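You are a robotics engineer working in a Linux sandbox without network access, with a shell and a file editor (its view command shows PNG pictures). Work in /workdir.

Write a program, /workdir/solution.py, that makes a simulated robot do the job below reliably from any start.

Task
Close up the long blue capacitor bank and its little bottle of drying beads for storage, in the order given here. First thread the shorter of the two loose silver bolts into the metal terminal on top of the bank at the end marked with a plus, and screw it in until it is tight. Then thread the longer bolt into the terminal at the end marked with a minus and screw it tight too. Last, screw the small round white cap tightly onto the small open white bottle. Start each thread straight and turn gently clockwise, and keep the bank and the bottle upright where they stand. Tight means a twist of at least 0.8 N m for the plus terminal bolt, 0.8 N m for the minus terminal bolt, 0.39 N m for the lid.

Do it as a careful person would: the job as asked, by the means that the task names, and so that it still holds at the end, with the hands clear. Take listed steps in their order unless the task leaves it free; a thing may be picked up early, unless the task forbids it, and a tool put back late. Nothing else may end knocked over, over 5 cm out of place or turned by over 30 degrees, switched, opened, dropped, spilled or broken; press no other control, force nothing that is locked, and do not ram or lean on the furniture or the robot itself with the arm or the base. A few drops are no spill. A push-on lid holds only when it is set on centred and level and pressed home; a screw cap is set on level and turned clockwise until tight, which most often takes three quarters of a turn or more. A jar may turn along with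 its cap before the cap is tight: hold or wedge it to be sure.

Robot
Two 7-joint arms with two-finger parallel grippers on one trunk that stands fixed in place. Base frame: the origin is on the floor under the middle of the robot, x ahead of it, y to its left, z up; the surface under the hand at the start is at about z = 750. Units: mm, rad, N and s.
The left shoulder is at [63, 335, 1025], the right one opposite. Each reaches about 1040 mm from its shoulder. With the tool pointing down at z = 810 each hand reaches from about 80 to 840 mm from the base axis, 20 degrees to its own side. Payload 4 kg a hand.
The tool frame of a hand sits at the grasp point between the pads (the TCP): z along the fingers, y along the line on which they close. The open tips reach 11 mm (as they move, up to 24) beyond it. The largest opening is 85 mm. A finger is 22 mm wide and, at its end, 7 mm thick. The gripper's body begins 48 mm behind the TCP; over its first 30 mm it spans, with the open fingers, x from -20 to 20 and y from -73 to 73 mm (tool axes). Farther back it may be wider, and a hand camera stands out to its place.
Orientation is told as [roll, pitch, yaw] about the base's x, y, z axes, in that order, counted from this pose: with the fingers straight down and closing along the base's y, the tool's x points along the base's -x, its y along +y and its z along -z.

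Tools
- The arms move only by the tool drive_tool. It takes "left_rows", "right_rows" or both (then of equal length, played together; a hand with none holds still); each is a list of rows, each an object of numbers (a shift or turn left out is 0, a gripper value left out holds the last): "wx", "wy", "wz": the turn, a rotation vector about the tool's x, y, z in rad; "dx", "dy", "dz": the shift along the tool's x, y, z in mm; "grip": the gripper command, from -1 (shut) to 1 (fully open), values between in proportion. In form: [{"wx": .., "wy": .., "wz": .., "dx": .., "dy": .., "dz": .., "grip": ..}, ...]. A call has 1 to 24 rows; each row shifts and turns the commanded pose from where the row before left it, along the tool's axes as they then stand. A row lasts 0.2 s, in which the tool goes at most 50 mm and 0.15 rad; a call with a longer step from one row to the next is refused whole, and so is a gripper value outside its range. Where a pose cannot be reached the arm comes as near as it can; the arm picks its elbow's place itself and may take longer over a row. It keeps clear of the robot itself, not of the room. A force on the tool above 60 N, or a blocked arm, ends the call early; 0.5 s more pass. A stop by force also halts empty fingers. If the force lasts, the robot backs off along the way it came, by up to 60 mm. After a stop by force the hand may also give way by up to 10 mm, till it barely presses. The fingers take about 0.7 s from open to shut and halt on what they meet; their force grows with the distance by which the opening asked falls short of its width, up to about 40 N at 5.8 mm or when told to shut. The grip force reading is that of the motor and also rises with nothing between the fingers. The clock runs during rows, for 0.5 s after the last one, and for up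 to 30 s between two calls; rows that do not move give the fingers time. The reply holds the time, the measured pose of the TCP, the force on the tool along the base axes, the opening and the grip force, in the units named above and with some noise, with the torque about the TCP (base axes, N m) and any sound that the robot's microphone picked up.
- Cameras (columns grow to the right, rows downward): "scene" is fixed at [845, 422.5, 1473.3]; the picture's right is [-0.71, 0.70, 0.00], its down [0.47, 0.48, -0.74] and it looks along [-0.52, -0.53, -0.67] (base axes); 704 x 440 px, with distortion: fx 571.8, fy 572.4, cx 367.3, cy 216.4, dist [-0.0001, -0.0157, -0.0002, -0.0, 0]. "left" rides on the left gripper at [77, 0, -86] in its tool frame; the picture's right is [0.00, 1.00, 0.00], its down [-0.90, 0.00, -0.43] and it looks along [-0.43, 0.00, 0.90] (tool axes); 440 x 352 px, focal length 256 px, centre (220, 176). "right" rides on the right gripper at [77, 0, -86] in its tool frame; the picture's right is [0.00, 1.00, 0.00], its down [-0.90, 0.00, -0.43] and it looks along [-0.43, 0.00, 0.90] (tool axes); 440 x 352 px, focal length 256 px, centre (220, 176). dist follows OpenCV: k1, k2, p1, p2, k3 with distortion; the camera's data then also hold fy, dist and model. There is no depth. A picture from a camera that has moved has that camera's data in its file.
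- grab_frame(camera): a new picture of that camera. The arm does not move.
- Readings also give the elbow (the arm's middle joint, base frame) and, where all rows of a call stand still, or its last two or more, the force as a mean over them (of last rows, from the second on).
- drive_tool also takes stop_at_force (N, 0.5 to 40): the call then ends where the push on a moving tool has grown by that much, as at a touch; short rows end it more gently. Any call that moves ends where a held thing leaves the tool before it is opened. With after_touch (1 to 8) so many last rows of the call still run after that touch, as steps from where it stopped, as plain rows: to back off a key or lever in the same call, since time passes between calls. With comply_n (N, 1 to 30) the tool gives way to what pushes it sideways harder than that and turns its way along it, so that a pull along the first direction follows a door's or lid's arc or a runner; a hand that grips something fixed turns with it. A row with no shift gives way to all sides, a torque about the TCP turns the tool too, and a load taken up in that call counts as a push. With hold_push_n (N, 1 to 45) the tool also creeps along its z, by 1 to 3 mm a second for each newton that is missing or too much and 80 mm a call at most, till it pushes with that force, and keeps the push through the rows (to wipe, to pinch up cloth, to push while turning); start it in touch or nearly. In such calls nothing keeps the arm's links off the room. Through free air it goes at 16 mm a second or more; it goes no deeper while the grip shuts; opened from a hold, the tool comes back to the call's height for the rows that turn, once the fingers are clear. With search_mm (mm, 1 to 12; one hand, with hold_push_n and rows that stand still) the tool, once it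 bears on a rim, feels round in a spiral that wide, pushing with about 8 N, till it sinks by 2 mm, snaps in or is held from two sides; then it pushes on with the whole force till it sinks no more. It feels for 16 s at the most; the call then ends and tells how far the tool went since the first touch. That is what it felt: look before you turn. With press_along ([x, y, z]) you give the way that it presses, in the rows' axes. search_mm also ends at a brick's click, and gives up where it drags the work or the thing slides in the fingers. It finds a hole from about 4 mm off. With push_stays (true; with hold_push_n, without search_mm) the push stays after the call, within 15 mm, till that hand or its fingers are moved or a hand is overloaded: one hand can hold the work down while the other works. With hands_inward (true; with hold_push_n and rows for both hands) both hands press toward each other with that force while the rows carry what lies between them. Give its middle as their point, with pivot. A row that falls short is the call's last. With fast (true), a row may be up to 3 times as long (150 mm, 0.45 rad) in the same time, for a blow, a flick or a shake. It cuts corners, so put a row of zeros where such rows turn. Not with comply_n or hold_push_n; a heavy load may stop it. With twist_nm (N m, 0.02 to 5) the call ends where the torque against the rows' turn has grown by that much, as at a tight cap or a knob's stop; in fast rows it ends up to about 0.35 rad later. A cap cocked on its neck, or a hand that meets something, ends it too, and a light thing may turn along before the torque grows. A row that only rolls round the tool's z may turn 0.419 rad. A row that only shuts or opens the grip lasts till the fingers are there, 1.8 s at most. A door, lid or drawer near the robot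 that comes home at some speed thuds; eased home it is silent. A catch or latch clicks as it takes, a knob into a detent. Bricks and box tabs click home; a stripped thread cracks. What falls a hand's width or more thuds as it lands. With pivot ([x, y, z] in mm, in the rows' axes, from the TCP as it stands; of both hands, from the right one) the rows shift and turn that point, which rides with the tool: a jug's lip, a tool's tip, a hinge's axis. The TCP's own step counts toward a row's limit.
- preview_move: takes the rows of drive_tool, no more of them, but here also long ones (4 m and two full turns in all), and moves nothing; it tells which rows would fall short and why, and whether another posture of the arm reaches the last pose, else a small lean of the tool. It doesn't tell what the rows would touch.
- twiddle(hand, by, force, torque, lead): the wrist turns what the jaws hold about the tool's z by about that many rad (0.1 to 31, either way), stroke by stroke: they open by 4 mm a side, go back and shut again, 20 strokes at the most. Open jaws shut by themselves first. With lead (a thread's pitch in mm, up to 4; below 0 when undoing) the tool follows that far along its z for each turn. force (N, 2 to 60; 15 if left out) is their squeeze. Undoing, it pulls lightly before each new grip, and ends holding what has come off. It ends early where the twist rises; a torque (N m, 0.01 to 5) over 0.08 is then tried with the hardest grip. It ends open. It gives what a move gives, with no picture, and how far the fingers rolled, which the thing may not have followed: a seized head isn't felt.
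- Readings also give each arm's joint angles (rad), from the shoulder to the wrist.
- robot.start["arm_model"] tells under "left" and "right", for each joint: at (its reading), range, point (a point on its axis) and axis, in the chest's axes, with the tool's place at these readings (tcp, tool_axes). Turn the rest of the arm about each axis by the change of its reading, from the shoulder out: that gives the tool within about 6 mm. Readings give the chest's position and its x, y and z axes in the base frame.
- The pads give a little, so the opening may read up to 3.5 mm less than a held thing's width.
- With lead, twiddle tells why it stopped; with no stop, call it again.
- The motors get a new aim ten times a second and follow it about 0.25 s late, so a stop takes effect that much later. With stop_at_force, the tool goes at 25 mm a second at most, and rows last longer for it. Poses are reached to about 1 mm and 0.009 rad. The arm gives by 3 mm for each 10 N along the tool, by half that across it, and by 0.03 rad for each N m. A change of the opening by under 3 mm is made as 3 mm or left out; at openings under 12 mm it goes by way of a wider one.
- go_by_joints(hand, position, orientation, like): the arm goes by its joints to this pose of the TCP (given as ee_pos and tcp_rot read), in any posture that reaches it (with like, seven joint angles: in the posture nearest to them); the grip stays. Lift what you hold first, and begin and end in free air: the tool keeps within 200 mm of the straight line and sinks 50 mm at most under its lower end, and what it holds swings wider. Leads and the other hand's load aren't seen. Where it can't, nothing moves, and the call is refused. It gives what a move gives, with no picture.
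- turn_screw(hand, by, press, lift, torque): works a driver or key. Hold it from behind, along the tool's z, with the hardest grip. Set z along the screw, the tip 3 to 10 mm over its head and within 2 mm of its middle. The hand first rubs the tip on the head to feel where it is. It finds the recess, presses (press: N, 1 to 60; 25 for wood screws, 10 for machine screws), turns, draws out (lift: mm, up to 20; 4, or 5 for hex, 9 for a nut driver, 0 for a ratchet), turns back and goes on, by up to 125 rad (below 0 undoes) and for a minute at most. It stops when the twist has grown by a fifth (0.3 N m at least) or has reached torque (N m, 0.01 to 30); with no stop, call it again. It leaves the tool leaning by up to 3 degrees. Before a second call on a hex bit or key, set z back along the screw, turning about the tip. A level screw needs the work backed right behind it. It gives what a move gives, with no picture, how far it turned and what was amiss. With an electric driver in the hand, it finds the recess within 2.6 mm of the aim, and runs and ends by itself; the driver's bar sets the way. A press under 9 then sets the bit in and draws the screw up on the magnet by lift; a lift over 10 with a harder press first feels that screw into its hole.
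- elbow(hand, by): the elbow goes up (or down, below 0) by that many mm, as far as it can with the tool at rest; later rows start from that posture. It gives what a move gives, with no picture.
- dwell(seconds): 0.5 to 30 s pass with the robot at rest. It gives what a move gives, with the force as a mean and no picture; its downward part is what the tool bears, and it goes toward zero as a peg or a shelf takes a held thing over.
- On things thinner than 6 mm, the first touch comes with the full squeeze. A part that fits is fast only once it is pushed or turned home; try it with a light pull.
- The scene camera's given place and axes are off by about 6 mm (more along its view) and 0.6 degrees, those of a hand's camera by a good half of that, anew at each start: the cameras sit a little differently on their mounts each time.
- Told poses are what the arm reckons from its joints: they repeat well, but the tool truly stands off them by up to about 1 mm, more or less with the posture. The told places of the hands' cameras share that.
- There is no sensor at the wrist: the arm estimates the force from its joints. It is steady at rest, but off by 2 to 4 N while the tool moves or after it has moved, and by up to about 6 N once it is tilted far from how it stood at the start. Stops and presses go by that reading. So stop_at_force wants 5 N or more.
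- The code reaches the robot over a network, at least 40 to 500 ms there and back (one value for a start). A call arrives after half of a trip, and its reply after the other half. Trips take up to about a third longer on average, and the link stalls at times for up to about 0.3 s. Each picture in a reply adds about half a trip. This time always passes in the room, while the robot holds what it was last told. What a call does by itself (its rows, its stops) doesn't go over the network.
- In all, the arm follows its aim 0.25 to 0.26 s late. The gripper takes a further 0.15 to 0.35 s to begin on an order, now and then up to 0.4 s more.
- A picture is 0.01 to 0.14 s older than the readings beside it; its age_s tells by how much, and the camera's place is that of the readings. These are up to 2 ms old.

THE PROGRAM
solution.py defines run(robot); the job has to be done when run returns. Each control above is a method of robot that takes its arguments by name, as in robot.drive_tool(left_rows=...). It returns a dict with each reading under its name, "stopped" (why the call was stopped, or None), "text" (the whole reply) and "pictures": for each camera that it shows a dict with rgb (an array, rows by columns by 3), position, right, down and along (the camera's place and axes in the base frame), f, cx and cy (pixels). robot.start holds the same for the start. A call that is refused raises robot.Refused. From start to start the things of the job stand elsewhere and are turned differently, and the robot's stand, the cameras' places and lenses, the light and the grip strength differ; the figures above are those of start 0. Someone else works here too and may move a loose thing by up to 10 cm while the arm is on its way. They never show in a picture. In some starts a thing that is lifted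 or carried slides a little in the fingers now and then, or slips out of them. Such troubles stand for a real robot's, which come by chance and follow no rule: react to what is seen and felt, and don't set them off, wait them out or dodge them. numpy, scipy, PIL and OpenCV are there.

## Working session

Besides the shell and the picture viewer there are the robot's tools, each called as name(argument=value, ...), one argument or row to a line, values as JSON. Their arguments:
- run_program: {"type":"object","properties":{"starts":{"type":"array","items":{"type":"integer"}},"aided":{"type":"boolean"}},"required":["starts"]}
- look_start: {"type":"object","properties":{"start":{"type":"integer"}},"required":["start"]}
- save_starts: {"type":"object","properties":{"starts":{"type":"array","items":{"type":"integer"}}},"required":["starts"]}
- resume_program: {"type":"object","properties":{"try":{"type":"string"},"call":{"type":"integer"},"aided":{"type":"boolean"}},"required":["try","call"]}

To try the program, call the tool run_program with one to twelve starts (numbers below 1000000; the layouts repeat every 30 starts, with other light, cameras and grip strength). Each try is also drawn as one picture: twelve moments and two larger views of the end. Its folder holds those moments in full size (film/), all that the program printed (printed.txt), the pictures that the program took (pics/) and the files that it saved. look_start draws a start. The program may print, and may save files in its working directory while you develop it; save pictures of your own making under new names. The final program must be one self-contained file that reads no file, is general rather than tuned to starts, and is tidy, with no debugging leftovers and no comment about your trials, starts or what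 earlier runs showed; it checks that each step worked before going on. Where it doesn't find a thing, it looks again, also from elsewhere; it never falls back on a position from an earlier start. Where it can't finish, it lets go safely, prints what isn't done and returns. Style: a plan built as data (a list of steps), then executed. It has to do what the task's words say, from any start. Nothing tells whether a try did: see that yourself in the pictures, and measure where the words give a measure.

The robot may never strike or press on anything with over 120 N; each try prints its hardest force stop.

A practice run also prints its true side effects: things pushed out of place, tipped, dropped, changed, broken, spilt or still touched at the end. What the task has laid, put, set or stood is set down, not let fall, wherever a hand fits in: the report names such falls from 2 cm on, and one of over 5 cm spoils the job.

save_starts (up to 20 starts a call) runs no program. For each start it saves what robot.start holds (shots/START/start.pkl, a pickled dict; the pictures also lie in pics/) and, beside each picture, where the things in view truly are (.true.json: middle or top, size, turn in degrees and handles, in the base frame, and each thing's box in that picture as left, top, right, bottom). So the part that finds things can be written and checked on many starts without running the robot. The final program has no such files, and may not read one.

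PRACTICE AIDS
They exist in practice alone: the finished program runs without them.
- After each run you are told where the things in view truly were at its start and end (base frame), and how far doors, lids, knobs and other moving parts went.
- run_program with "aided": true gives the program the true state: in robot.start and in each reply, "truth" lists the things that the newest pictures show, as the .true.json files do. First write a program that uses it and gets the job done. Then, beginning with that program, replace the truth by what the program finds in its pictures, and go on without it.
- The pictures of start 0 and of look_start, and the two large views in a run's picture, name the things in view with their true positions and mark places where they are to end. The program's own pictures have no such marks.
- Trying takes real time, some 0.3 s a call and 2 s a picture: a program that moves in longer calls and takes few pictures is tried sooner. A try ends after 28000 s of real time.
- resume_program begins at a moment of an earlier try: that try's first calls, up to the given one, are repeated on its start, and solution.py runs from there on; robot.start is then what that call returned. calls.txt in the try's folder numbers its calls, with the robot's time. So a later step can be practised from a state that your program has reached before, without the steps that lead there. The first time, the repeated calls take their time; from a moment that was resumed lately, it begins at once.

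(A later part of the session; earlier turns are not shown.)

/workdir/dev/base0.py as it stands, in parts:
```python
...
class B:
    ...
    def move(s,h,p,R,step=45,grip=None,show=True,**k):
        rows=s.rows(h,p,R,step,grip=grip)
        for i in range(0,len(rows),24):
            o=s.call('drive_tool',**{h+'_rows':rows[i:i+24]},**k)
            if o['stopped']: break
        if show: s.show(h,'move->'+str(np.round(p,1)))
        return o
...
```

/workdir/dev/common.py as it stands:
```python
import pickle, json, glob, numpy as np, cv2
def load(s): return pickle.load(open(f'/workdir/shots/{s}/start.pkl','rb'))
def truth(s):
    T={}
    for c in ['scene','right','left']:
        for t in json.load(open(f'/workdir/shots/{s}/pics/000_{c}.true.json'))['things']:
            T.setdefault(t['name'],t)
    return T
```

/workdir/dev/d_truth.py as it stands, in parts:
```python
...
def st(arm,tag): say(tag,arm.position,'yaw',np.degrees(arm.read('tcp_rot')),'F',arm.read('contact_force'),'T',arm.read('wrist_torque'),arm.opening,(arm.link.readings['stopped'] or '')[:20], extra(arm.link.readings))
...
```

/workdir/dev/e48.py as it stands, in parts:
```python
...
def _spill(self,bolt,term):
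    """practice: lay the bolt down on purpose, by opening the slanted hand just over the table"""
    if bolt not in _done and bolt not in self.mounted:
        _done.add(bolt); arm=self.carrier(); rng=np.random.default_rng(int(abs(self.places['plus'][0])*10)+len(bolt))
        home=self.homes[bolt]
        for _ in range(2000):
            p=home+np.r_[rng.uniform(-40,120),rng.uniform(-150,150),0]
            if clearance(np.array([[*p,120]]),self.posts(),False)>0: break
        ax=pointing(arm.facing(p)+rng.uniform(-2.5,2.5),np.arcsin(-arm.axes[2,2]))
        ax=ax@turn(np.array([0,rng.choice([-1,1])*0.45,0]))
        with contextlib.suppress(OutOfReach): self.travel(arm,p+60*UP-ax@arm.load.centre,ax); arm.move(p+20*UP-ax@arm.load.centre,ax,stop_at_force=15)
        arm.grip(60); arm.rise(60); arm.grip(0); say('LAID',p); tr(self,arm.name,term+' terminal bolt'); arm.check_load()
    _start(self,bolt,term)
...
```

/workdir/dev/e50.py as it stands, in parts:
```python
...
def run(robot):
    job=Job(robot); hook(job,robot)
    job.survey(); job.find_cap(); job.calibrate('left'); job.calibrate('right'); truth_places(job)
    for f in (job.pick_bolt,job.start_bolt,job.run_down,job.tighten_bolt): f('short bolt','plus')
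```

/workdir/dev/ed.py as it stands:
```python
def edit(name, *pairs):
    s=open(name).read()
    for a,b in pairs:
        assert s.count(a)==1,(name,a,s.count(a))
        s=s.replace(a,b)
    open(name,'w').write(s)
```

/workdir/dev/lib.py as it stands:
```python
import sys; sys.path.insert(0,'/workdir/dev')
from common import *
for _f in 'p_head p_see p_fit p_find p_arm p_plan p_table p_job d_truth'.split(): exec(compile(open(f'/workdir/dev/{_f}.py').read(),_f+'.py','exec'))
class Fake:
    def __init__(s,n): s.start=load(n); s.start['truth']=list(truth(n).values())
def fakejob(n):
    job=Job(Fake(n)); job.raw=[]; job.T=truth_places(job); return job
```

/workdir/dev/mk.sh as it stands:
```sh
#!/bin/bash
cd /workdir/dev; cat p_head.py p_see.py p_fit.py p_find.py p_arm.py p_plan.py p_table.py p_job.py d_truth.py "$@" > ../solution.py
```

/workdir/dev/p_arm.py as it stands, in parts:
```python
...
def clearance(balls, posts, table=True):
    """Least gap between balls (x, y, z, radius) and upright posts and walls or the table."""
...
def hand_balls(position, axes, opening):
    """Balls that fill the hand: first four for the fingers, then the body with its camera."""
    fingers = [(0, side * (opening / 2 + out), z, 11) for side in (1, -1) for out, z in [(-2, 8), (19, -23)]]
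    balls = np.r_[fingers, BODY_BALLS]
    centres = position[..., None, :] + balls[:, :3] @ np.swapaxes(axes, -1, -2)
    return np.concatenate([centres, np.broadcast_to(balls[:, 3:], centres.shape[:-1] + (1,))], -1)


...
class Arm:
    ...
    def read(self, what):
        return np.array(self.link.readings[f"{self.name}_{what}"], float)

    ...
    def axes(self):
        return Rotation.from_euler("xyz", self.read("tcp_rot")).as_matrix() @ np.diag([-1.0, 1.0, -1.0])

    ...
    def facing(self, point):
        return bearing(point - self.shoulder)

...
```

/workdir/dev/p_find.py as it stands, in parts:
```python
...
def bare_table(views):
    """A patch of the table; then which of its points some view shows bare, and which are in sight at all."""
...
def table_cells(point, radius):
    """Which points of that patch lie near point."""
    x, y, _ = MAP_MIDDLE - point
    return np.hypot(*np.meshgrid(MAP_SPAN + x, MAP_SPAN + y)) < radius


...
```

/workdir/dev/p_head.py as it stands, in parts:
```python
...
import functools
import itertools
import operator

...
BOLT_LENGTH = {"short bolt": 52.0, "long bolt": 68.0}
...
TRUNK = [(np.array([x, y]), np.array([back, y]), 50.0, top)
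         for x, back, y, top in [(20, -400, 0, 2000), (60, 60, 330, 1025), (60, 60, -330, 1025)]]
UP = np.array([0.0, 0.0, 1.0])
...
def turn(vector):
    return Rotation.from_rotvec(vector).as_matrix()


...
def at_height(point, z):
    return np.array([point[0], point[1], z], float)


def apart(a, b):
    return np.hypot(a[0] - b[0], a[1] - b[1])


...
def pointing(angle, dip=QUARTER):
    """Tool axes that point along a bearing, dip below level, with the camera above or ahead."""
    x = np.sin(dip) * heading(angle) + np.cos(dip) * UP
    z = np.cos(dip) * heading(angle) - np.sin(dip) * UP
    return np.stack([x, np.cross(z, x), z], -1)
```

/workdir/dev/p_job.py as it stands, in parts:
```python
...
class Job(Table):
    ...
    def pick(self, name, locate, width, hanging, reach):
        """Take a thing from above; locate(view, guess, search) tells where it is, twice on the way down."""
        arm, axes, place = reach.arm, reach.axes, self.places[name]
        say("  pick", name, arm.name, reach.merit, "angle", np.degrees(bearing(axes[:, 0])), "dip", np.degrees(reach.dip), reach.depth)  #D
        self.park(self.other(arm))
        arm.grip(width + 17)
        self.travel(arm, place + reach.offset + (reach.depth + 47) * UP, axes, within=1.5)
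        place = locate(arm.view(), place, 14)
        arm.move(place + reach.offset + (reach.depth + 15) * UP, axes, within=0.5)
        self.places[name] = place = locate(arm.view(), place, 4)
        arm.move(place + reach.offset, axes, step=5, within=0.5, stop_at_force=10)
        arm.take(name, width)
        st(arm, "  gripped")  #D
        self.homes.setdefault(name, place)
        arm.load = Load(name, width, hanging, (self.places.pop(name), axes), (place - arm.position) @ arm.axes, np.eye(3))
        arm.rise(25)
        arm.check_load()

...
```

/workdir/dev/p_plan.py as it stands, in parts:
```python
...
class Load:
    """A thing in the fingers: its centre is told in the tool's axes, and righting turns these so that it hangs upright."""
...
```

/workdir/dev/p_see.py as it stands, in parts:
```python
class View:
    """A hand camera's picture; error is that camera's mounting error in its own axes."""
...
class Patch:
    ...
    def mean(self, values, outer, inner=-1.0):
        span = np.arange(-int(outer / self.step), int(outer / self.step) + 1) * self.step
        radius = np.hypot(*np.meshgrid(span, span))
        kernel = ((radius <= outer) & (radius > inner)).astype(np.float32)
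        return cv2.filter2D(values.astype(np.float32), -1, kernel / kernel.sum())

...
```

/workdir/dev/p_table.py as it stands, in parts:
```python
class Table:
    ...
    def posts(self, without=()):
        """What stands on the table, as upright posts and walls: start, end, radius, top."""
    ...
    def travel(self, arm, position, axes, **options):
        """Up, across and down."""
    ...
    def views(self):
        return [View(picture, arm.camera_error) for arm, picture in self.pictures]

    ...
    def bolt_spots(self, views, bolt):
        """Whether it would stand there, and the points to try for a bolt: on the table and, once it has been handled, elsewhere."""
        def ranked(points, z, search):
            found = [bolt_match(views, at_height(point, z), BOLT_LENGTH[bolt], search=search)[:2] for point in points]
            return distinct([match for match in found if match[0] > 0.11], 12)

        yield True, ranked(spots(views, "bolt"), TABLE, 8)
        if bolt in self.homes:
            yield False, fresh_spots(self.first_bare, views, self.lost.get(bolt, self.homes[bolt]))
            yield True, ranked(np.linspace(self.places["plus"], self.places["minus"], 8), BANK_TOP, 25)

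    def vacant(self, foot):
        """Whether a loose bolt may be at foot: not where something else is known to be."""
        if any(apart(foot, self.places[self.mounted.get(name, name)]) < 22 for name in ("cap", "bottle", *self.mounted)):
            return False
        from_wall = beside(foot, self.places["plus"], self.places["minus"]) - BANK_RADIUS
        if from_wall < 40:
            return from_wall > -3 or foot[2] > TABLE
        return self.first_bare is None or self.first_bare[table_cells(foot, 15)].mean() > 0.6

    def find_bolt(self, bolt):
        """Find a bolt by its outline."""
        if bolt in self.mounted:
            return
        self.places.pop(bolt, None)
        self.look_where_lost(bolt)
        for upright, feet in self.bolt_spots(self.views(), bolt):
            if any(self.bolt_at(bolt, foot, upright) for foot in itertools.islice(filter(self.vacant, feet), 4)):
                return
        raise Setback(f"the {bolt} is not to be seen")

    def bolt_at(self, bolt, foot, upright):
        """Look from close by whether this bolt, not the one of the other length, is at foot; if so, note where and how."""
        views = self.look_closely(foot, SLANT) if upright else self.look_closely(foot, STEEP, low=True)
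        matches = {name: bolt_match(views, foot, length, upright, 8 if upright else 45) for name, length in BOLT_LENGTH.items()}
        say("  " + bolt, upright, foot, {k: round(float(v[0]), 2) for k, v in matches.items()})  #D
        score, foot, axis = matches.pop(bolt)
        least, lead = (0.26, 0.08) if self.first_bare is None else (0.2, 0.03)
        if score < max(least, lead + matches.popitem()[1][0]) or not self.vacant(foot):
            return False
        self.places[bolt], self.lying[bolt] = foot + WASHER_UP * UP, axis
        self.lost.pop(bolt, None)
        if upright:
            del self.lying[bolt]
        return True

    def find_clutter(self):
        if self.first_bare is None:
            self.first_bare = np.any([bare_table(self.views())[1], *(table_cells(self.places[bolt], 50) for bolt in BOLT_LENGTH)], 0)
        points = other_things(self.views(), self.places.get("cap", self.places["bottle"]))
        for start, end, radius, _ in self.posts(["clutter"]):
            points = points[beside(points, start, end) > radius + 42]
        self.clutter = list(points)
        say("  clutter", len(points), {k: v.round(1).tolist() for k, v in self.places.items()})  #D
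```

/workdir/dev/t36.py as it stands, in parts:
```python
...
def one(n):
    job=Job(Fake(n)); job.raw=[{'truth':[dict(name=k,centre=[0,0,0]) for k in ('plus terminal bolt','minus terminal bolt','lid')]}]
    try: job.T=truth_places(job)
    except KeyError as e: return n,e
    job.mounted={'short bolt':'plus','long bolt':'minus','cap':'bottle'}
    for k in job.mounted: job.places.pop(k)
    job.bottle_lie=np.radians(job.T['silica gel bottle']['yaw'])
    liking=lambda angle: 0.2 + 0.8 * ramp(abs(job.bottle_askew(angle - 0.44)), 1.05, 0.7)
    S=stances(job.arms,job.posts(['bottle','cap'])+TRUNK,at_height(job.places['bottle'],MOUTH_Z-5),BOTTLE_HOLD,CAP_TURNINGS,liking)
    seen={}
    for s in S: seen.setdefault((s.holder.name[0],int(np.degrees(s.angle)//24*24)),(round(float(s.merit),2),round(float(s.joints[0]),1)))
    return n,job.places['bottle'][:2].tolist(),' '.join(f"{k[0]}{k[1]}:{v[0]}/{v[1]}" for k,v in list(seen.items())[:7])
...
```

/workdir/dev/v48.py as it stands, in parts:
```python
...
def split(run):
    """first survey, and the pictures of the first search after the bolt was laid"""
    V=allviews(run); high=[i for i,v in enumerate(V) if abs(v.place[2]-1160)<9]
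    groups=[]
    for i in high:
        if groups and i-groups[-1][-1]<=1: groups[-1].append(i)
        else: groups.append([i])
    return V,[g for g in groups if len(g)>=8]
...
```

```bash
cd /workdir/dev; python3 - <<'E'
from ed import edit
edit('p_table.py',
('''        if any(apart(foot, self.places[self.mounted.get(name, name)]) < 22 for name in ("cap", "bottle", *self.mounted)):
''','''        if any(apart(foot, start) < 25 for start, end, _, _ in self.posts(["clutter"]) if start is end):
'''),
("return self.first_bare is None or self.first_bare[table_cells(foot, 15)].mean() > 0.6","return not self.homes or self.first_bare[table_cells(foot, 15)].mean() > 0.4"),
("(0.26, 0.08) if self.first_bare is None else (0.2, 0.03)","(0.2, 0.03) if self.homes else (0.26, 0.08)"),
("        if bolt in self.homes:\n","        if self.homes:\n"),
("on the table and, once it has been handled, elsewhere","upright on the table and, once work has begun, otherwise"),
("itertools.islice(filter(self.vacant, feet), 4)","list(filter(self.vacant, feet))[:4]"),
('''        if self.first_bare is None:
            self.first_bare = np.any([bare_table(self.views())[1], *(table_cells(self.places[bolt], 50) for bolt in BOLT_LENGTH)], 0)
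''','''        """Note where other things stand and, the first time, where the bolts do and where the table is bare but for them."""
        if not self.homes:
            self.homes = {bolt: self.places[bolt] for bolt in BOLT_LENGTH}
            self.first_bare = np.any([bare_table(self.views())[1], *(table_cells(home, 50) for home in self.homes.values())], 0)
'''))
edit('p_job.py',
("        self.homes.setdefault(name, place)\n",""),
('''        st(arm, "  gripped")  #D
        arm.load = Load(bolt, width, 60.0''','''        st(arm, "  gripped")  #D
        del self.places[bolt]
        arm.load = Load(bolt, width, 60.0'''))
edit('p_head.py',("import itertools\n",""))
s=open('e48.py').read()
s=s.replace("self.travel(arm,p+60*UP-ax@arm.load.centre,ax); arm.move(p+20*UP-ax@arm.load.centre,ax,stop_at_force=15)",
"self.travel(arm,p+150*UP-ax@arm.load.centre,ax); arm.move(p+20*UP-ax@arm.load.centre,ax,step=20,stop_at_force=12)")
s=s.replace("""        ax=pointing(arm.facing(p)+rng.uniform(-2.5,2.5),np.arcsin(-arm.axes[2,2]))
        ax=ax@turn(np.array([0,rng.choice([-1,1])*0.45,0]))
""","")
s=s.replace("""            if clearance(np.array([[*p,120]]),self.posts(),False)>0: break
""","""            ax=pointing(arm.facing(p)+rng.uniform(-2.5,2.5),np.arcsin(-arm.axes[2,2]))@turn(np.array([0,rng.choice([-1,1])*0.45,0]))
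            if clearance(np.array([[*p,70]]),self.posts(),False)>0 and clearance(hand_balls(p+20*UP-ax@arm.load.centre,ax,60),self.posts()+TRUNK,False)>30 and p[0]>300: break
""")
open('e48.py','w').write(s)
E
grep -B3 -A1 "passed its limit" ../runs/052_start284/trace.txt | cut -c1-200; ./mk.sh e48.py; python3 - <<'E'
from lib import *
j=fakejob(0); print(j.vacant(np.array([380,-130,750.])), j.vacant(np.array([380,-230,750.])), j.vacant(at_height(j.places['plus'],750)), j.vacant(at_height(j.places['plus'],890)), table_cells(np.array([380,-130,750.]),15).sum(), np.argwhere(table_cells(np.array([380,-130,750.]),2)))
v=View(load(0)['pictures']['left']); p,f,s=bare_table([v]); print(p.points.shape,p.points[252,232])
E
```

```text
281.2 drive l 4 [330.0, -230.8, 819.6] [0, 26, 116] [0.6, 0.9, -0.8, 1.7, 1.3, 0.6, -1.0] el [334, 139, 1281] F [-1.5, -1.3, 0.0] 16.7  
293.0 drive l 5 [330.6, -231.3, 974.2] [0, 26, 116] [0.5, 0.8, -1.1, 1.5, 1.0, 0.9, -0.7] el [315, 192, 1330] F [0.7, -0.8, 0.5] 16.7  
295.1 drive l 7 [449.9, -75.6, 972.9] [0, 51, 83] [-0.3, 1.4, -1.8, 1.7, 1.1, 0.9, 0.3] el [447, 471, 1112] F [0.4, -1.3, -1.1] 16.7  
296.6 drive l 5 [450.0, -77.2, 918.0] [-3, 54, 80] [-0.3, 1.5, -1.7, 1.8, 1.2, 0.7, 0.4] el [449, 485, 1071] F [-3.2, 1.3, 5.0] 16.7 stopped in row 5 (left hand): the force on the tool passed its limi
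297.7 drive l 3 [450.5, -78.2, 972.7] [-3, 54, 80] [-0.3, 1.4, -1.8, 1.8, 1.1, 0.8, 0.3] el [446, 480, 1102] F [-1.2, 0.0, -1.2] 16.7  
--
735.7 drive r 4 [330.2, -69.5, 835.4] [0, 0, -136] [0.6, 0.5, -0.2, 2.0, 0.2, 0.6, -0.2] el [225, -225, 1397] F [0.2, -0.3, -0.8] 16.7  
742.3 drive r 5 [329.5, -69.3, 990.2] [0, 0, -136] [0.5, 0.2, -0.3, 1.8, 0.1, 1.1, -0.1] el [146, -286, 1434] F [0.5, 0.0, -1.7] 16.7  
744.7 drive r 9 [418.0, -132.8, 989.6] [0, 26, -78] [-0.5, 0.4, -0.9, 1.8, -0.1, 1.0, 1.5] el [209, -417, 1408] F [-1.9, 0.3, -0.5] 16.7  
746.6 drive r 5 [417.1, -133.2, 906.8] [2, 25, -77] [-0.4, 0.6, -0.8, 2.0, -0.0, 0.7, 1.5] el [253, -427, 1386] F [-3.9, -0.8, 4.3] 16.3 stopped in row 5 (right hand): the force on the tool passed its
748.0 drive r 4 [417.0, -133.7, 991.1] [2, 25, -77] [-0.5, 0.4, -0.9, 1.8, -0.1, 1.0, 1.5] el [198, -418, 1413] F [-0.7, 0.0, -0.8] 16.3  
False True False True 109 [[252 232]]
(609, 609, 3) [ 380. -130.  750.]
```

run_program(
  starts=[270,272,274,291,238,253],
  aided=true,
)

```text
start 270: the program ran to its end; ended at 1926 s after 781 calls; force stops 0; side effects: none; picture: runs/053_start270/film.png
truly, at the start (base frame, mm): supercapacitor bank middle [569.0, -50.0, 821.0], turned 104.0 degrees; silica gel bottle middle [533.0, 185.0, 782.0], turned 148.0 degrees; lid middle [370.0, 170.0, 756.0], turned 90.0 degrees; plus terminal bolt middle [380.0, -130.0, 776.0], turned 90.0 degrees; minus terminal bolt middle [380.0, 30.0, 784.0], turned 90.0 degrees; plus terminal nut middle [380.0, -130.0, 765.0], turned to 90.0 degrees (shut 0.0, open 7862.0); plus terminal washer middle [380.0, -130.0, 758.0], slid to -0.2 (shut 0.0, open 27.0); minus terminal nut middle [380.0, 30.0, 765.0], turned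 to 90.0 degrees (shut 0.0, open 12470.0); minus terminal washer middle [380.0, 30.0, 758.0], slid to -0.2 (shut 0.0, open 43.0); insulating tape middle [620.0, 200.0, 759.0], turned 90.0 degrees
truly, at the end (base frame, mm): supercapacitor bank middle [569.0, -50.0, 821.0], turned 104.0 degrees; silica gel bottle middle [533.0, 185.0, 782.0], turned 148.0 degrees; minus terminal bolt middle [527.0, 112.0, 919.0], turned -58.0 degrees; minus terminal nut middle [527.0, 112.0, 900.0], turned to 90.0 degrees (shut 0.0, open 12470.0); minus spring washer middle [527.0, 112.0, 896.0], slid to 0.3 (shut 0.0, open 44.0); minus terminal washer middle [527.0, 112.0, 894.0], slid to -0.1 (shut 0.0, open 43.0); insulating tape middle [620.0, 200.0, 759.0], turned 90.0 degrees; black box lid middle [626.0, -534.0, 813.0], turned 105.0 degrees; lid middle [370.0, 170.0, 756.0], turned 90.0 degrees; black storage box middle [626.0, -534.0, 789.0], turned 105.0 degrees; plus terminal bolt middle [608.0, -204.0, 911.0], turned -4.0 degrees; disc case lid middle [628.0, -540.0, 760.0], turned to -0.0 degrees (shut 0.0, open 175.0); plus terminal nut middle [608.0, -204.0, 900.0], turned to 90.0 degrees (shut 0.0, open 7862.0); plus spring washer middle [608.0, -204.0, 896.0], slid to 0.3 (shut 0.0, open 28.0); plus terminal washer middle [608.0, -204.0, 894.0], slid to -0.1 (shut 0.0, open 27.0); clear disc case middle [628.0, -540.0, 754.0], turned 105.0 degrees
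truly, parts that move: plus terminal nut turns from 0 (shut) to 7862 (open) degrees: 90 at the start, 90 to 90 on the way, 90 at the end; plus terminal washer slides from 0 (shut) to 27 (open) mm: -0.2 at the start, -0.2 to 0 on the way, -0.1 at the end; minus terminal nut turns from 0 (shut) to 12470 (open) degrees: 90 at the start, 90 to 90 on the way, 90 at the end; minus terminal washer slides from 0 (shut) to 43 (open) mm: -0.2 at the start, -0.2 to 0 on the way, -0.1 at the end; disc case lid turns from 0 (shut) to 175 (open) degrees: -0 at the start, -0 to -0 on the way, -0 at the end; black probe-end clip lever turns from 0 (shut) to 38 (open) degrees: 3.1 at the start, 3.1 to 3.1 on the way, 3.1 at the end; multimeter range dial turns from 0 (shut) to 180 (open) degrees: 54 at the start, 54 to 54 on the way, 54 at the end; minus spring washer slides from 0 (shut) to 44 (open) mm: 0.3 at the start, 0.3 to 0.3 on the way, 0.3 at the end
Could not thread the short bolt into the plus terminal: the right hand was stopped in row 8 (right hand): the held thing left the tool; the commanded pose is now the measured one.
Could not thread the long bolt into the minus terminal: the long bolt slipped from the fingers.
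Could not stand the long bolt up if it lies: the right hand missed the long bolt.
Could not stand the long bolt up if it lies: there is no room to take the lying long bolt.
Could not stand the long bolt up if it lies: the left hand was stopped in row 17 (left hand): the held thing left the tool; the commanded pose is now the measured one.
Both bolts and the cap are screwed on.

start 272: the program ran to its end; ended at 1452 s after 547 calls; force stops 0; side effects: plus bolt tipped; picture: runs/053_start272/film.png
truly, at the start (base frame, mm): supercapacitor bank middle [536.0, -39.0, 821.0], turned -104.0 degrees; silica gel bottle middle [547.0, 227.0, 782.0], turned -113.0 degrees; plus terminal bolt middle [430.0, -130.0, 776.0], turned 90.0 degrees; lid middle [420.0, 170.0, 756.0], turned 90.0 degrees; plus terminal nut middle [430.0, -130.0, 765.0], turned to 90.0 degrees (shut 0.0, open 7862.0); minus terminal bolt middle [430.0, 30.0, 784.0], turned 90.0 degrees; plus terminal washer middle [430.0, -130.0, 758.0], slid to -0.2 (shut 0.0, open 27.0); minus terminal nut middle [430.0, 30.0, 765.0], turned to 90.0 degrees (shut 0.0, open 12470.0); minus terminal washer middle [430.0, 30.0, 758.0], slid to -0.2 (shut 0.0, open 43.0)
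truly, at the end (base frame, mm): supercapacitor bank middle [536.0, -39.0, 821.0], turned -104.0 degrees; silica gel bottle middle [547.0, 227.0, 782.0], turned -113.0 degrees; black box lid middle [676.0, -534.0, 813.0], turned 105.0 degrees; black storage box middle [676.0, -534.0, 789.0], turned 105.0 degrees; disc case lid middle [678.0, -540.0, 760.0], turned to -0.0 degrees (shut 0.0, open 175.0); clear disc case middle [678.0, -540.0, 754.0], turned 105.0 degrees; blank disc middle [763.0, -671.0, 811.0], turned -150.0 degrees; shrink-wrapped pack of blank discs middle [764.0, -671.0, 782.0], turned 90.0 degrees; offcut of white wire middle [744.0, -719.0, 778.0]; disc spindle middle [764.0, -671.0, 804.0], turned 90.0 degrees
truly, parts that move: plus terminal nut turns from 0 (shut) to 7862 (open) degrees: 90 at the start, 90 to 90 on the way, 90 at the end; plus terminal washer slides from 0 (shut) to 27 (open) mm: -0.2 at the start, -0.2 to 3.7 on the way, 3.7 at the end; minus terminal nut turns from 0 (shut) to 12470 (open) degrees: 90 at the start, 90 to 90 on the way, 90 at the end; minus terminal washer slides from 0 (shut) to 43 (open) mm: -0.2 at the start, -0.2 to -0.2 on the way, -0.2 at the end; disc case lid turns from 0 (shut) to 175 (open) degrees: -0 at the start, -0 to -0 on the way, -0 at the end; black probe-end clip lever turns from 0 (shut) to 38 (open) degrees: 3.1 at the start, 3.1 to 3.1 on the way, 3.1 at the end; multimeter hold button slides from 0 (shut) to 2 (open) mm: -0 at the start, -0 to -0 on the way, -0 at the end; multimeter range dial turns from 0 (shut) to 180 (open) degrees: 54 at the start, 54 to 54 on the way, 54 at the end
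Could not thread the short bolt into the plus terminal: the left hand was stopped in row 15 (left hand): the held thing left the tool; the commanded pose is now the measured one.
Could not find the short bolt: the short bolt is not to be seen.
Could not find the short bolt: the short bolt is not to be seen.
Could not find the short bolt: the short bolt is not to be seen.
Could not find the short bolt: the short bolt is not to be seen.
Could not find the short bolt: the short bolt is not to be seen.
Not done: find the short bolt; note what else is on the table; stand the short bolt up if it lies; stand the long bolt up if it lies; pick up the short bolt; thread the short bolt into the plus terminal; screw the short bolt in; pick up the long bolt; thread the long bolt into the minus terminal; screw the long bolt in.

start 274: the program ran to its end; ended at 2742 s after 967 calls; force stops 0; side effects: minus bolt tipped; picture: runs/053_start274/film.png
truly, at the start (base frame, mm): supercapacitor bank middle [546.0, -119.0, 821.0], turned -111.0 degrees; silica gel bottle middle [299.0, 257.0, 782.0], turned -110.0 degrees; plus terminal bolt middle [380.0, -180.0, 776.0], turned 90.0 degrees; plus terminal nut middle [380.0, -180.0, 765.0], turned to 90.0 degrees (shut 0.0, open 7862.0); plus terminal washer middle [380.0, -180.0, 758.0], slid to -0.2 (shut 0.0, open 27.0); minus terminal bolt middle [380.0, -20.0, 784.0], turned 90.0 degrees; lid middle [370.0, 120.0, 756.0], turned 90.0 degrees; minus terminal nut middle [380.0, -20.0, 765.0], turned to 90.0 degrees (shut 0.0, open 12470.0); minus terminal washer middle [380.0, -20.0, 758.0], slid to -0.2 (shut 0.0, open 43.0)
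truly, at the end (base frame, mm): supercapacitor bank middle [546.0, -119.0, 821.0], turned -111.0 degrees; silica gel bottle middle [299.0, 257.0, 782.0], turned -110.0 degrees; black box lid middle [626.0, -584.0, 813.0], turned 105.0 degrees; pen pot middle [595.0, 570.0, 799.0], turned 90.0 degrees; disc case lid middle [628.0, -590.0, 760.0], turned to -0.0 degrees (shut 0.0, open 175.0); clear disc case middle [628.0, -590.0, 754.0], turned 105.0 degrees; yellow duster middle [752.0, 537.0, 751.0], its own corners [[855.0, 437.0, 751.0], [854.0, 634.0, 751.0], [656.0, 634.0, 751.0], [657.0, 437.0, 752.0]], 100% lying open; steel parts dish middle [650.0, 345.0, 771.0], turned 90.0 degrees; black test probe middle [728.0, -393.0, 756.0], turned 57.0 degrees; black probe lead middle [772.0, -443.0, 754.0]
truly, parts that move: plus terminal nut turns from 0 (shut) to 7862 (open) degrees: 90 at the start, 90 to 90 on the way, 90 at the end; plus terminal washer slides from 0 (shut) to 27 (open) mm: -0.2 at the start, -0.2 to 0 on the way, -0.1 at the end; minus terminal nut turns from 0 (shut) to 12470 (open) degrees: 90 at the start, 90 to 90 on the way, 90 at the end; minus terminal washer slides from 0 (shut) to 43 (open) mm: -0.2 at the start, -0.2 to 0 on the way, 0 at the end; disc case lid turns from 0 (shut) to 175 (open) degrees: -0 at the start, -0 to -0 on the way, -0 at the end; black probe-end clip lever turns from 0 (shut) to 38 (open) degrees: 3.1 at the start, 3.1 to 3.1 on the way, 3.1 at the end; red probe-end clip lever turns from 0 (shut) to 38 (open) degrees: 3.4 at the start, 3.4 to 3.4 on the way, 3.4 at the end; multimeter range dial turns from 0 (shut) to 180 (open) degrees: 54 at the start, 54 to 54 on the way, 54 at the end
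Could not thread the short bolt into the plus terminal: the short bolt slipped from the fingers.
Could not thread the long bolt into the minus terminal: the long bolt slipped from the fingers.
Could not find the long bolt: the long bolt is not to be seen.
Could not find the long bolt: the long bolt is not to be seen.
Could not stand the long bolt up if it lies: there is no room to take the lying long bolt.
Could not stand the long bolt up if it lies: the left hand missed the long bolt.
Could not stand the long bolt up if it lies: there is no room to take the lying long bolt.
Could not find the long bolt: the long bolt is not to be seen.
Could not find the long bolt: the long bolt is not to be seen.
Could not stand the long bolt up if it lies: the right hand missed the long bolt.
Could not find the long bolt: the long bolt is not to be seen.
Not done: find the long bolt; find the short bolt; note what else is on the table; stand the short bolt up if it lies; stand the long bolt up if it lies; pick up the long bolt; thread the long bolt into the minus terminal; screw the long bolt in.

start 291: the program ran to its end; ended at 2825 s after 987 calls; force stops 0; side effects: minus bolt tipped; minus bolt on the floor; picture: runs/053_start291/film.png
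truly, at the start (base frame, mm): supercapacitor bank middle [555.0, -84.0, 821.0], turned 112.0 degrees; silica gel bottle middle [379.0, 286.0, 782.0], turned -144.0 degrees; lid middle [370.0, 170.0, 756.0], turned 90.0 degrees; plus terminal bolt middle [380.0, -130.0, 776.0], turned 90.0 degrees; minus terminal bolt middle [380.0, 30.0, 784.0], turned 90.0 degrees; insulating tape middle [620.0, 200.0, 759.0], turned 90.0 degrees; plus terminal nut middle [380.0, -130.0, 765.0], turned to 90.0 degrees (shut 0.0, open 7862.0); plus terminal washer middle [380.0, -130.0, 758.0], slid to -0.2 (shut 0.0, open 27.0); steel parts dish middle [650.0, 395.0, 771.0], turned 90.0 degrees; minus terminal nut middle [380.0, 30.0, 765.0], turned to 90.0 degrees (shut 0.0, open 12470.0); minus terminal washer middle [380.0, 30.0, 758.0], slid to -0.2 (shut 0.0, open 43.0); nine-volt battery middle [718.0, 215.0, 774.0], turned 75.0 degrees; round battery middle [715.0, 290.0, 757.0], turned 78.0 degrees; nine-volt battery middle [730.0, 165.0, 774.0], turned 100.0 degrees; round battery middle [750.0, 290.0, 757.0], turned 98.0 degrees
truly, at the end (base frame, mm): supercapacitor bank middle [555.0, -84.0, 821.0], turned 112.0 degrees; silica gel bottle middle [379.0, 286.0, 782.0], turned -144.0 degrees; black box lid middle [626.0, -534.0, 813.0], turned 105.0 degrees; pen pot middle [595.0, 620.0, 799.0], turned 90.0 degrees; black storage box middle [626.0, -534.0, 789.0], turned 105.0 degrees; disc case lid middle [628.0, -540.0, 760.0], turned to -0.0 degrees (shut 0.0, open 175.0); clear disc case middle [628.0, -540.0, 754.0], turned 105.0 degrees; steel parts dish middle [650.0, 395.0, 771.0], turned 90.0 degrees; plus terminal bolt middle [614.0, -232.0, 911.0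], turned -112.0 degrees; plus terminal nut middle [614.0, -232.0, 900.0], turned to 90.0 degrees (shut 0.0, open 7862.0); yellow duster middle [752.0, 587.0, 751.0], its own corners [[855.0, 487.0, 751.0], [854.0, 684.0, 751.0], [656.0, 684.0, 751.0], [657.0, 487.0, 752.0]], 100% lying open; plus terminal washer middle [614.0, -232.0, 894.0], slid to -0.1 (shut 0.0, open 27.0)
truly, parts that move: plus terminal nut turns from 0 (shut) to 7862 (open) degrees: 90 at the start, 90 to 90 on the way, 90 at the end; plus terminal washer slides from 0 (shut) to 27 (open) mm: -0.2 at the start, -0.2 to 0 on the way, -0.1 at the end; minus terminal nut turns from 0 (shut) to 12470 (open) degrees: 90 at the start, 90 to 90 on the way, 90 at the end; minus terminal washer slides from 0 (shut) to 43 (open) mm: -0.2 at the start, -0.2 to -0.2 on the way, -0.2 at the end; disc case lid turns from 0 (shut) to 175 (open) degrees: -0 at the start, -0 to -0 on the way, -0 at the end; red probe-end clip lever turns from 0 (shut) to 38 (open) degrees: 3.4 at the start, 3.4 to 3.4 on the way, 3.4 at the end; multimeter range dial turns from 0 (shut) to 180 (open) degrees: 54 at the start, 54 to 54 on the way, 54 at the end; minus spring washer slides from 0 (shut) to 44 (open) mm: 0.3 at the start, 0.3 to 0.3 on the way, 0.3 at the end
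Could not thread the short bolt into the plus terminal: the short bolt slipped from the fingers.
Could not find the short bolt: the short bolt is not to be seen.
Could not find the short bolt: the short bolt is not to be seen.
Could not thread the long bolt into the minus terminal: the left hand was stopped in row 6 (left hand): the held thing left the tool; the commanded pose is now the measured one.
Could not stand the long bolt up if it lies: there is no room to take the lying long bolt.
Could not stand the long bolt up if it lies: there is no room to take the lying long bolt.
Could not find the long bolt: the long bolt is not to be seen.
Could not find the long bolt: the long bolt is not to be seen.
Could not stand the long bolt up if it lies: the right hand missed the long bolt.
Could not find the long bolt: the long bolt is not to be seen.
Could not stand the long bolt up if it lies: there is no room to take the lying long bolt.
Could not stand the long bolt up if it lies: there is no room to take the lying long bolt.
Not done: stand the long bolt up if it lies; pick up the long bolt; thread the long bolt into the minus terminal; screw the long bolt in.

start 238: the program ran to its end; ended at 1263 s after 539 calls; force stops 0; side effects: none; picture: runs/053_start238/film.png
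truly, at the start (base frame, mm): supercapacitor bank middle [581.0, -121.0, 821.0], turned 106.0 degrees; silica gel bottle middle [348.0, 330.0, 782.0], turned 153.0 degrees; minus terminal bolt middle [380.0, -20.0, 784.0], turned 90.0 degrees; plus terminal bolt middle [380.0, -180.0, 776.0], turned 90.0 degrees; lid middle [370.0, 120.0, 756.0], turned 90.0 degrees; plus terminal nut middle [380.0, -180.0, 765.0], turned to 90.0 degrees (shut 0.0, open 7862.0); minus terminal nut middle [380.0, -20.0, 765.0], turned to 90.0 degrees (shut 0.0, open 12470.0); plus terminal washer middle [380.0, -180.0, 758.0], slid to -0.2 (shut 0.0, open 27.0); minus terminal washer middle [380.0, -20.0, 758.0], slid to -0.2 (shut 0.0, open 43.0); insulating tape middle [620.0, 150.0, 759.0], turned 90.0 degrees
truly, at the end (base frame, mm): supercapacitor bank middle [582.0, -121.0, 821.0], turned 106.0 degrees; silica gel bottle middle [348.0, 330.0, 782.0], turned 153.0 degrees; minus terminal bolt middle [536.0, 40.0, 919.0], turned 83.0 degrees; minus terminal nut middle [536.0, 40.0, 900.0], turned to 90.0 degrees (shut 0.0, open 12470.0); minus spring washer middle [536.0, 40.0, 896.0], slid to 0.3 (shut 0.0, open 44.0); minus terminal washer middle [536.0, 40.0, 894.0], slid to -0.1 (shut 0.0, open 43.0); insulating tape middle [620.0, 150.0, 759.0], turned 90.0 degrees; black box lid middle [626.0, -584.0, 813.0], turned 105.0 degrees; lid middle [370.0, 120.0, 756.0], turned 90.0 degrees; black storage box middle [626.0, -584.0, 789.0], turned 105.0 degrees; disc case lid middle [628.0, -590.0, 760.0], turned to -0.0 degrees (shut 0.0, open 175.0); plus terminal bolt middle [624.0, -274.0, 911.0], turned -5.0 degrees; plus terminal nut middle [624.0, -274.0, 900.0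], turned to 90.0 degrees (shut 0.0, open 7862.0); clear disc case middle [628.0, -590.0, 754.0], turned 105.0 degrees; plus terminal washer middle [624.0, -274.0, 894.0], slid to -0.1 (shut 0.0, open 27.0); black test probe middle [728.0, -393.0, 756.0], turned 57.0 degrees
truly, parts that move: plus terminal nut turns from 0 (shut) to 7862 (open) degrees: 90 at the start, 90 to 90 on the way, 90 at the end; minus terminal nut turns from 0 (shut) to 12470 (open) degrees: 90 at the start, 90 to 90 on the way, 90 at the end; plus terminal washer slides from 0 (shut) to 27 (open) mm: -0.2 at the start, -0.2 to 0 on the way, -0.1 at the end; minus terminal washer slides from 0 (shut) to 43 (open) mm: -0.2 at the start, -0.2 to 0 on the way, -0.1 at the end; disc case lid turns from 0 (shut) to 175 (open) degrees: -0 at the start, -0 to -0 on the way, -0 at the end; black probe-end clip lever turns from 0 (shut) to 38 (open) degrees: 3.1 at the start, 3.1 to 3.1 on the way, 3.1 at the end; multimeter hold button slides from 0 (shut) to 2 (open) mm: -0 at the start, -0 to -0 on the way, -0 at the end; red probe-end clip lever turns from 0 (shut) to 38 (open) degrees: 3.4 at the start, 3.4 to 3.4 on the way, 3.4 at the end
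Could not thread the short bolt into the plus terminal: the right hand was stopped in row 5 (right hand): the held thing left the tool; the commanded pose is now the measured one.
Could not thread the long bolt into the minus terminal: the long bolt slipped from the fingers.
Both bolts and the cap are screwed on.

start 253: the program ran to its end; ended at 1227 s after 402 calls; force stops 0; side effects: plus bolt tipped; picture: runs/053_start253/film.png
truly, at the start (base frame, mm): supercapacitor bank middle [501.0, -180.0, 821.0], turned -1.0 degrees; silica gel bottle middle [306.0, 13.0, 782.0], turned -57.0 degrees; plus terminal bolt middle [380.0, -280.0, 776.0], turned 90.0 degrees; plus terminal washer middle [380.0, -280.0, 758.0], slid to -0.2 (shut 0.0, open 27.0); lid middle [370.0, 20.0, 756.0], turned 90.0 degrees; minus terminal bolt middle [380.0, -120.0, 784.0], turned 90.0 degrees; insulating tape middle [620.0, 50.0, 759.0], turned 90.0 degrees; minus terminal nut middle [380.0, -120.0, 765.0], turned to 90.0 degrees (shut 0.0, open 12470.0); minus terminal washer middle [380.0, -120.0, 758.0], slid to -0.2 (shut 0.0, open 43.0); steel parts dish middle [650.0, 245.0, 771.0], turned 90.0 degrees; nine-volt battery middle [718.0, 65.0, 774.0], turned 75.0 degrees
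truly, at the end (base frame, mm): supercapacitor bank middle [501.0, -180.0, 821.0], turned -1.0 degrees; silica gel bottle middle [306.0, 13.0, 782.0], turned -57.0 degrees; black box lid middle [626.0, -684.0, 813.0], turned 105.0 degrees; black storage box middle [626.0, -684.0, 789.0], turned 105.0 degrees; disc case lid middle [628.0, -690.0, 760.0], turned to -0.0 degrees (shut 0.0, open 175.0); clear disc case middle [628.0, -690.0, 754.0], turned 105.0 degrees; black test probe middle [728.0, -493.0, 756.0], turned 57.0 degrees; plus terminal washer middle [430.0, -279.0, 764.0], slid to 0.0 (shut 0.0, open 27.0); red test probe middle [773.0, -552.0, 758.0], turned 89.0 degrees; plus terminal nut middle [435.0, -276.0, 763.0], turned to 90.0 degrees (shut 0.0, open 7862.0); black probe lead middle [772.0, -543.0, 754.0]; red probe-end clip lever middle [775.0, -483.0, 764.0], turned to 3.4 degrees (shut 0.0, open 38.0); plus terminal bolt middle [445.0, -271.0, 762.0], turned 120.0 degrees; black probe-end clip lever middle [758.0, -431.0, 761.0], turned to 3.1 degrees (shut 0.0, open 38.0); red probe-end clip middle [777.0, -480.0, 758.0], turned -95.0 degrees; black probe-end clip middle [759.0, -428.0, 755.0], turned -101.0 degrees
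truly, parts that move: plus terminal washer slides from 0 (shut) to 27 (open) mm: -0.2 at the start, -0.2 to -0 on the way, 0 at the end; minus terminal nut turns from 0 (shut) to 12470 (open) degrees: 90 at the start, 90 to 90 on the way, 90 at the end; minus terminal washer slides from 0 (shut) to 43 (open) mm: -0.2 at the start, -0.2 to -0.2 on the way, -0.2 at the end; disc case lid turns from 0 (shut) to 175 (open) degrees: -0 at the start, -0 to -0 on the way, -0 at the end; red probe-end clip lever turns from 0 (shut) to 38 (open) degrees: 3.4 at the start, 3.4 to 3.4 on the way, 3.4 at the end; multimeter hold button slides from 0 (shut) to 2 (open) mm: -0 at the start, -0 to -0 on the way, -0 at the end; black probe-end clip lever turns from 0 (shut) to 38 (open) degrees: 3.1 at the start, 3.1 to 3.1 on the way, 3.1 at the end; multimeter range dial turns from 0 (shut) to 180 (open) degrees: 54 at the start, 54 to 54 on the way, 54 at the end
Could not thread the short bolt into the plus terminal: the right hand was stopped in row 13 (right hand): the held thing left the tool; the commanded pose is now the measured one.
Could not stand the short bolt up if it lies: the right hand was stopped in row 22 (right hand): the held thing left the tool; the commanded pose is now the measured one.
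Could not stand the short bolt up if it lies: there is no room to take the lying short bolt.
Could not stand the short bolt up if it lies: there is no room to take the lying short bolt.
Could not stand the short bolt up if it lies: there is no room to take the lying short bolt.
Could not stand the short bolt up if it lies: there is no room to take the lying short bolt.
Not done: stand the short bolt up if it lies; stand the long bolt up if it lies; pick up the short bolt; thread the short bolt into the plus terminal; screw the short bolt in; pick up the long bolt; thread the long bolt into the minus terminal; screw the long bolt in.
```

```bash
cd /workdir/runs; grep -B1 "held thing left" 053*/trace.txt 051*/trace.txt | sed -E 's/trace.txt//; s/\[[-0-9., ]*\] el \[[^]]*\]//; s/stopped in//; s/\(.*//' | cut -c1-150; for n in 270 274 291; do echo == $n; awk '/pick up the long/{f=1} f' 053_start$n/log.txt | grep -E "LAID|truth minus|long bolt False|SETBACK|  stand " | sed -E "s/'short bolt'/s/; s/'long bolt'/l/; s/, 750.0//; s/long bolt False//" | cut -c1-90 | head -32; done
```

```text
053_start238/-277.7 drive r 4 [380.0, -179.3, 901.3] [0, 0, -154]  F [0.6, -0.4, -1.2] 16.8  
053_start238/:279.2 drive r 18 [389.5, -185.8, 910.0] [-6, -1, -122]  F [-0.3, -0.2, -0.4] 0.0  row 5 
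--
053_start253/-301.2 drive r 5 [381.1, -280.2, 973.6] [0, 0, 129]  F [0.9, -1.2, -0.9] 16.3  
053_start253/:304.9 drive r 13 [438.1, -334.9, 973.5] [0, -25, -143]  F [0.3, 0.2, -1.5] 0.0  row 13 
--
053_start253/-REFUSED go_by_joints {'hand': 'right', 'position': [381.4739364104889, -299.11716231073336, 1060.0], 'orientation': [0.0, 1.100918812810
053_start253/:608.2 drive r 23 [382.9, -300.3, 990.2] [-11, 62, -102]  F [-1.2, -1.1, 2.2] 0.0  row 22 
--
053_start270/-284.3 drive r 4 [379.6, -129.8, 901.1] [0, 0, -147]  F [0.1, 0.3, -1.1] 16.7  
053_start270/:286.3 drive r 9 [411.5, -160.4, 936.1] [3, 23, 162]  F [-0.6, -0.1, -2.0] 0.0  row 8 
--
053_start270/-REFUSED go_by_joints {'hand': 'left', 'position': [384.420107867164, 48.03625979351882, 1060.0], 'orientation': [0.0, 1.254867707346746,
053_start270/:1339.3 drive l 24 [374.9, 24.4, 964.9] [52, 20, 154]  F [1.9, 0.5, 2.7] 0.0  row 17 
--
053_start272/-286.1 drive l 5 [430.5, -128.2, 973.2] [0, 34, 128]  F [-1.0, 0.8, -2.4] 16.7  
053_start272/:289.7 drive l 17 [403.0, -65.7, 974.0] [-1, 7, 17]  F [1.1, 0.5, -0.6] 0.0  row 15 
--
053_start291/-1353.1 drive l 2 [353.9, -72.0, 955.4] [0, 26, 172]  F [1.1, 0.1, 0.7] 16.8  
053_start291/:1357.7 drive l 8 [354.0, -71.8, 860.0] [0, 26, 172]  F [0.5, 0.5, 0.9] 0.0  row 6 
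--
051_start253/-151.2 drive r 5 [381.8, -279.9, 973.5] [0, 0, 129]  F [1.8, 1.0, -1.7] 16.3  
051_start253/:154.6 drive r 23 [368.1, -237.4, 973.4] [0, 0, -131]  F [2.9, 0.0, -0.8] 0.0  row 14 
== 270
LAID [361.07, -102.9, 759.3]
      truth minus terminal bolt [357.0, -51.0, 761.0] 1.0 95
SETBACK the long bolt slipped from the fingers
   [357.5, -65.0] {s: 0.1, l: 0.19}
   [257.5, -180.0] {s: 0.11, l: 0.17}
   [495.0, -157.5] {s: 0.15, l: 0.22}
  stand 0.65 right True [507.56, -145.72, 764.0] -102.0 [-0.88, 0.48, -1.11, 1.67, -0.18, 
SETBACK the right hand missed the long bolt
   [355.0, -65.0] {s: 0.09, l: 0.15}
   [260.0, 185.0] {s: 0.11, l: 0.13}
   [497.5, -165.0] {s: 0.14, l: 0.21}
  stand 0.0 left True [480.31, -145.89, 764.0] 90.0 [-0.09, 0.69, -1.11, 1.4, 0.22, 0.92, 
SETBACK there is no room to take the lying long bolt
   [355.0, -67.5] {s: 0.2, l: 0.27}
  stand 0.45 left True [359.25, -74.74, 764.0] 93.0 [0.17, 0.2, -0.58, 1.71, -0.22, 0.97, 
      truth minus terminal bolt [358.0, -50.0, 786.0] -1.0 96
SETBACK the left hand was stopped in row 17 (left hand): the held thing left the tool; the
   [397.5, 20.0] {s: 0.21, l: 0.3}
  stand 0.03 left False [384.3, 17.88, 764.0] 12.0 [0.1, 0.62, -1.1, 1.27, 0.55, 1.56, 1.8
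      truth minus terminal bolt [408.0, 23.0, 786.0] -79.0 96
      truth minus terminal bolt [363.0, 13.0, 1046.0] 133.0 95
      truth minus terminal bolt [364.0, 12.0, 761.0] 133.0 96
      truth minus terminal bolt [364.0, 12.0, 761.0] 134.0 96
   [379.43, 29.43] {s: 0.15, l: 0.32}
  stand 0.65 left True [380.54, 28.7, 764.0] -135.0 [1.18, 0.48, -0.12, 1.37, 0.59, 1.62, 
      truth minus terminal bolt [364.0, 13.0, 787.0] 133.0 95
      truth minus terminal bolt [380.0, 28.0, 842.0] 174.0 1
      truth minus terminal bolt [379.0, 30.0, 784.0] 174.0 1
      truth minus terminal bolt [379.0, 30.0, 784.0] 174.0 0
      truth minus terminal bolt [511.0, 78.0, 940.0] -82.0 0
      truth minus terminal bolt [526.0, 109.0, 927.0] -82.0 10
      truth minus terminal bolt [511.0, 77.0, 976.0] -82.0 10
== 274
LAID [383.8, -43.62, 759.3]
      truth minus terminal bolt [438.0, -56.0, 761.0] -96.0 95
SETBACK the long bolt slipped from the fingers
   [422.5, -52.5] {s: 0.14, l: 0.14}
   [257.5, -222.5] {s: 0.12, l: 0.2}
   [252.5, 190.0] {s: 0.11, l: 0.19}
   [612.5, 322.5] {s: 0.14, l: 0.17}
SETBACK the long bolt is not to be seen
   [415.0, -50.0] {s: 0.14, l: 0.16}
   [455.0, -57.5] {s: 0.12, l: 0.18}
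   [257.5, -222.5] {s: 0.09, l: 0.16}
   [300.0, -590.0] {s: 0.1, l: 0.13}
SETBACK the long bolt is not to be seen
   [420.0, -50.0] {s: 0.13, l: 0.15}
   [260.0, -217.5] {s: 0.12, l: 0.16}
   [220.0, 127.5] {s: 0.08, l: 0.09}
   [622.5, -65.0] {s: 0.17, l: 0.22}
  stand 0.0 left True [610.76, -45.23, 764.0] -117.0 [1.32, 1.38, -1.09, 0.07, 2.06, 1.94,
SETBACK there is no room to take the lying long bolt
   [417.5, -50.0] {s: 0.17, l: 0.14}
   [457.5, -62.5] {s: 0.1, l: 0.14}
   [440.0, -270.0] {s: 0.14, l: 0.22}
  stand 0.01 left True [462.49, -293.21, 764.0] -177.0 [1.25, 0.98, -0.36, 0.45, 0.92, 1.6
SETBACK the left hand missed the long bolt
   [417.5, -52.5] {s: 0.13, l: 0.15}
   [257.5, -225.0] {s: 0.06, l: 0.11}
   [402.5, -292.5] {s: 0.14, l: 0.22}
  stand 0.0 left True [372.89, -296.52, 764.0] 0.0 [1.23, 1.45, -1.02, 0.07, 3.01, -2.0, 1
SETBACK there is no room to take the lying long bolt
   [422.5, -55.0] {s: 0.13, l: 0.16}
   [547.5, 10.0] {s: 0.13, l: 0.2}
   [527.5, -50.0] {s: 0.13, l: 0.15}
== 291
SETBACK the left hand was stopped in row 6 (left hand): the held thing left the tool; the 
   [552.5, 50.0] {s: 0.19, l: 0.22}
   [257.5, -182.5] {s: 0.11, l: 0.15}
   [637.5, -275.0] {s: 0.16, l: 0.2}
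  stand 0.0 left True [659.24, -226.13, 764.0] -129.0 [1.66, 1.54, -1.09, 0.07, 2.06, 1.7,
SETBACK there is no room to take the lying long bolt
   [555.0, 47.5] {s: 0.18, l: 0.23}
  stand 0.0 left True [541.89, 23.23, 764.0] 93.0 [-0.47, 0.67, -1.11, 1.43, 0.06, 1.05, -
SETBACK there is no room to take the lying long bolt
   [257.5, -182.5] {s: 0.12, l: 0.14}
   [257.5, -285.0] {s: 0.14, l: 0.2}
   [252.5, 177.5] {s: 0.1, l: 0.12}
   [265.0, 95.0] {s: 0.12, l: 0.13}
SETBACK the long bolt is not to be seen
   [555.0, 47.5] {s: 0.21, l: 0.22}
   [147.5, 157.5] {s: 0.1, l: 0.13}
   [257.5, -182.5] {s: 0.11, l: 0.14}
   [530.0, 105.0] {s: 0.16, l: 0.18}
SETBACK the long bolt is not to be seen
   [580.0, -20.0] {s: 0.17, l: 0.22}
   [257.5, -182.5] {s: 0.13, l: 0.21}
  stand 0.57 right True [275.14, -233.92, 764.0] 90.0 [1.23, 0.26, 0.3, 1.71, 0.28, 1.69, 
SETBACK the right hand missed the long bolt
   [555.0, 45.0] {s: 0.2, l: 0.21}
   [257.5, -182.5] {s: 0.12, l: 0.13}
   [252.5, 175.0] {s: 0.08, l: 0.12}
   [532.5, 102.5] {s: 0.18, l: 0.18}
SETBACK the long bolt is not to be seen
   [552.5, 50.0] {s: 0.19, l: 0.23}
  stand 0.0 left True [534.09, 64.66, 764.0] -72.0 [1.41, 1.47, -1.09, 0.07, 2.1, 2.0, 1.5
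SETBACK there is no room to take the lying long bolt
   [552.5, 50.0] {s: 0.2, l: 0.23}
```

```bash
cd /workdir/dev; cat > pv.py <<'E'
from lib import *
import re,os
def cal(d):
    L=open(d+'/log.txt').read()
    return {h:np.array(eval(v))/[1,1,1,1000,1000,1000] for h,v in re.findall(r'CAL (\w+) (\[.*?\])',L)}
def allviews(d):
    C=cal(d); out=[]
    for f in sorted(glob.glob(d+'/pics/*_left.json')+glob.glob(d+'/pics/*_right.json'),key=lambda f:int(os.path.basename(f).split('_')[0])):
        p=json.load(open(f)); h=f[:-5].split('_')[-1]; out.append((int(os.path.basename(f).split('_')[0]),f[:-5]+'.png',p,C[h]))
    return out
def mkview(e):
    p=dict(e[2]); p['rgb']=cv2.imread(e[1])[...,::-1]; v=View(p,e[3]); v.n=e[0]; return v
E
cat > t40.py <<'E'
from pv import *
rows=[]
for d,pt,n0 in [('053_start274',(438,-56,761),430),('053_start270',(357,-51,761),380),('053_start272',(403,-66,761),150)]:
    pt=np.array(pt,float); A=[e for e in allviews('/workdir/runs/'+d) if e[0]>n0 and apart(e[2]['position'],pt)<110 ]
    A=sorted(A,key=lambda e:(round(e[2]['position'][2]/30),e[0]))[:2]; print(d,[(e[0],e[2]['position']) for e in A])
    rows.append(np.vstack([cv2.imread(e[1]) for e in A]))
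cv2.imwrite('/tmp/m.png',np.hstack(rows))
E
python3 t40.py
```

```text
053_start274 [(433, [474.4, -64.6, 967.0]), (439, [438.2, -11.5, 965.5])]
053_start270 [(678, [257.7, -93.2, 827.2]), (644, [354.5, 10.4, 886.5])]
053_start272 [(188, [416.8, 19.7, 966.3]), (193, [394.2, -64.1, 965.6])]
```

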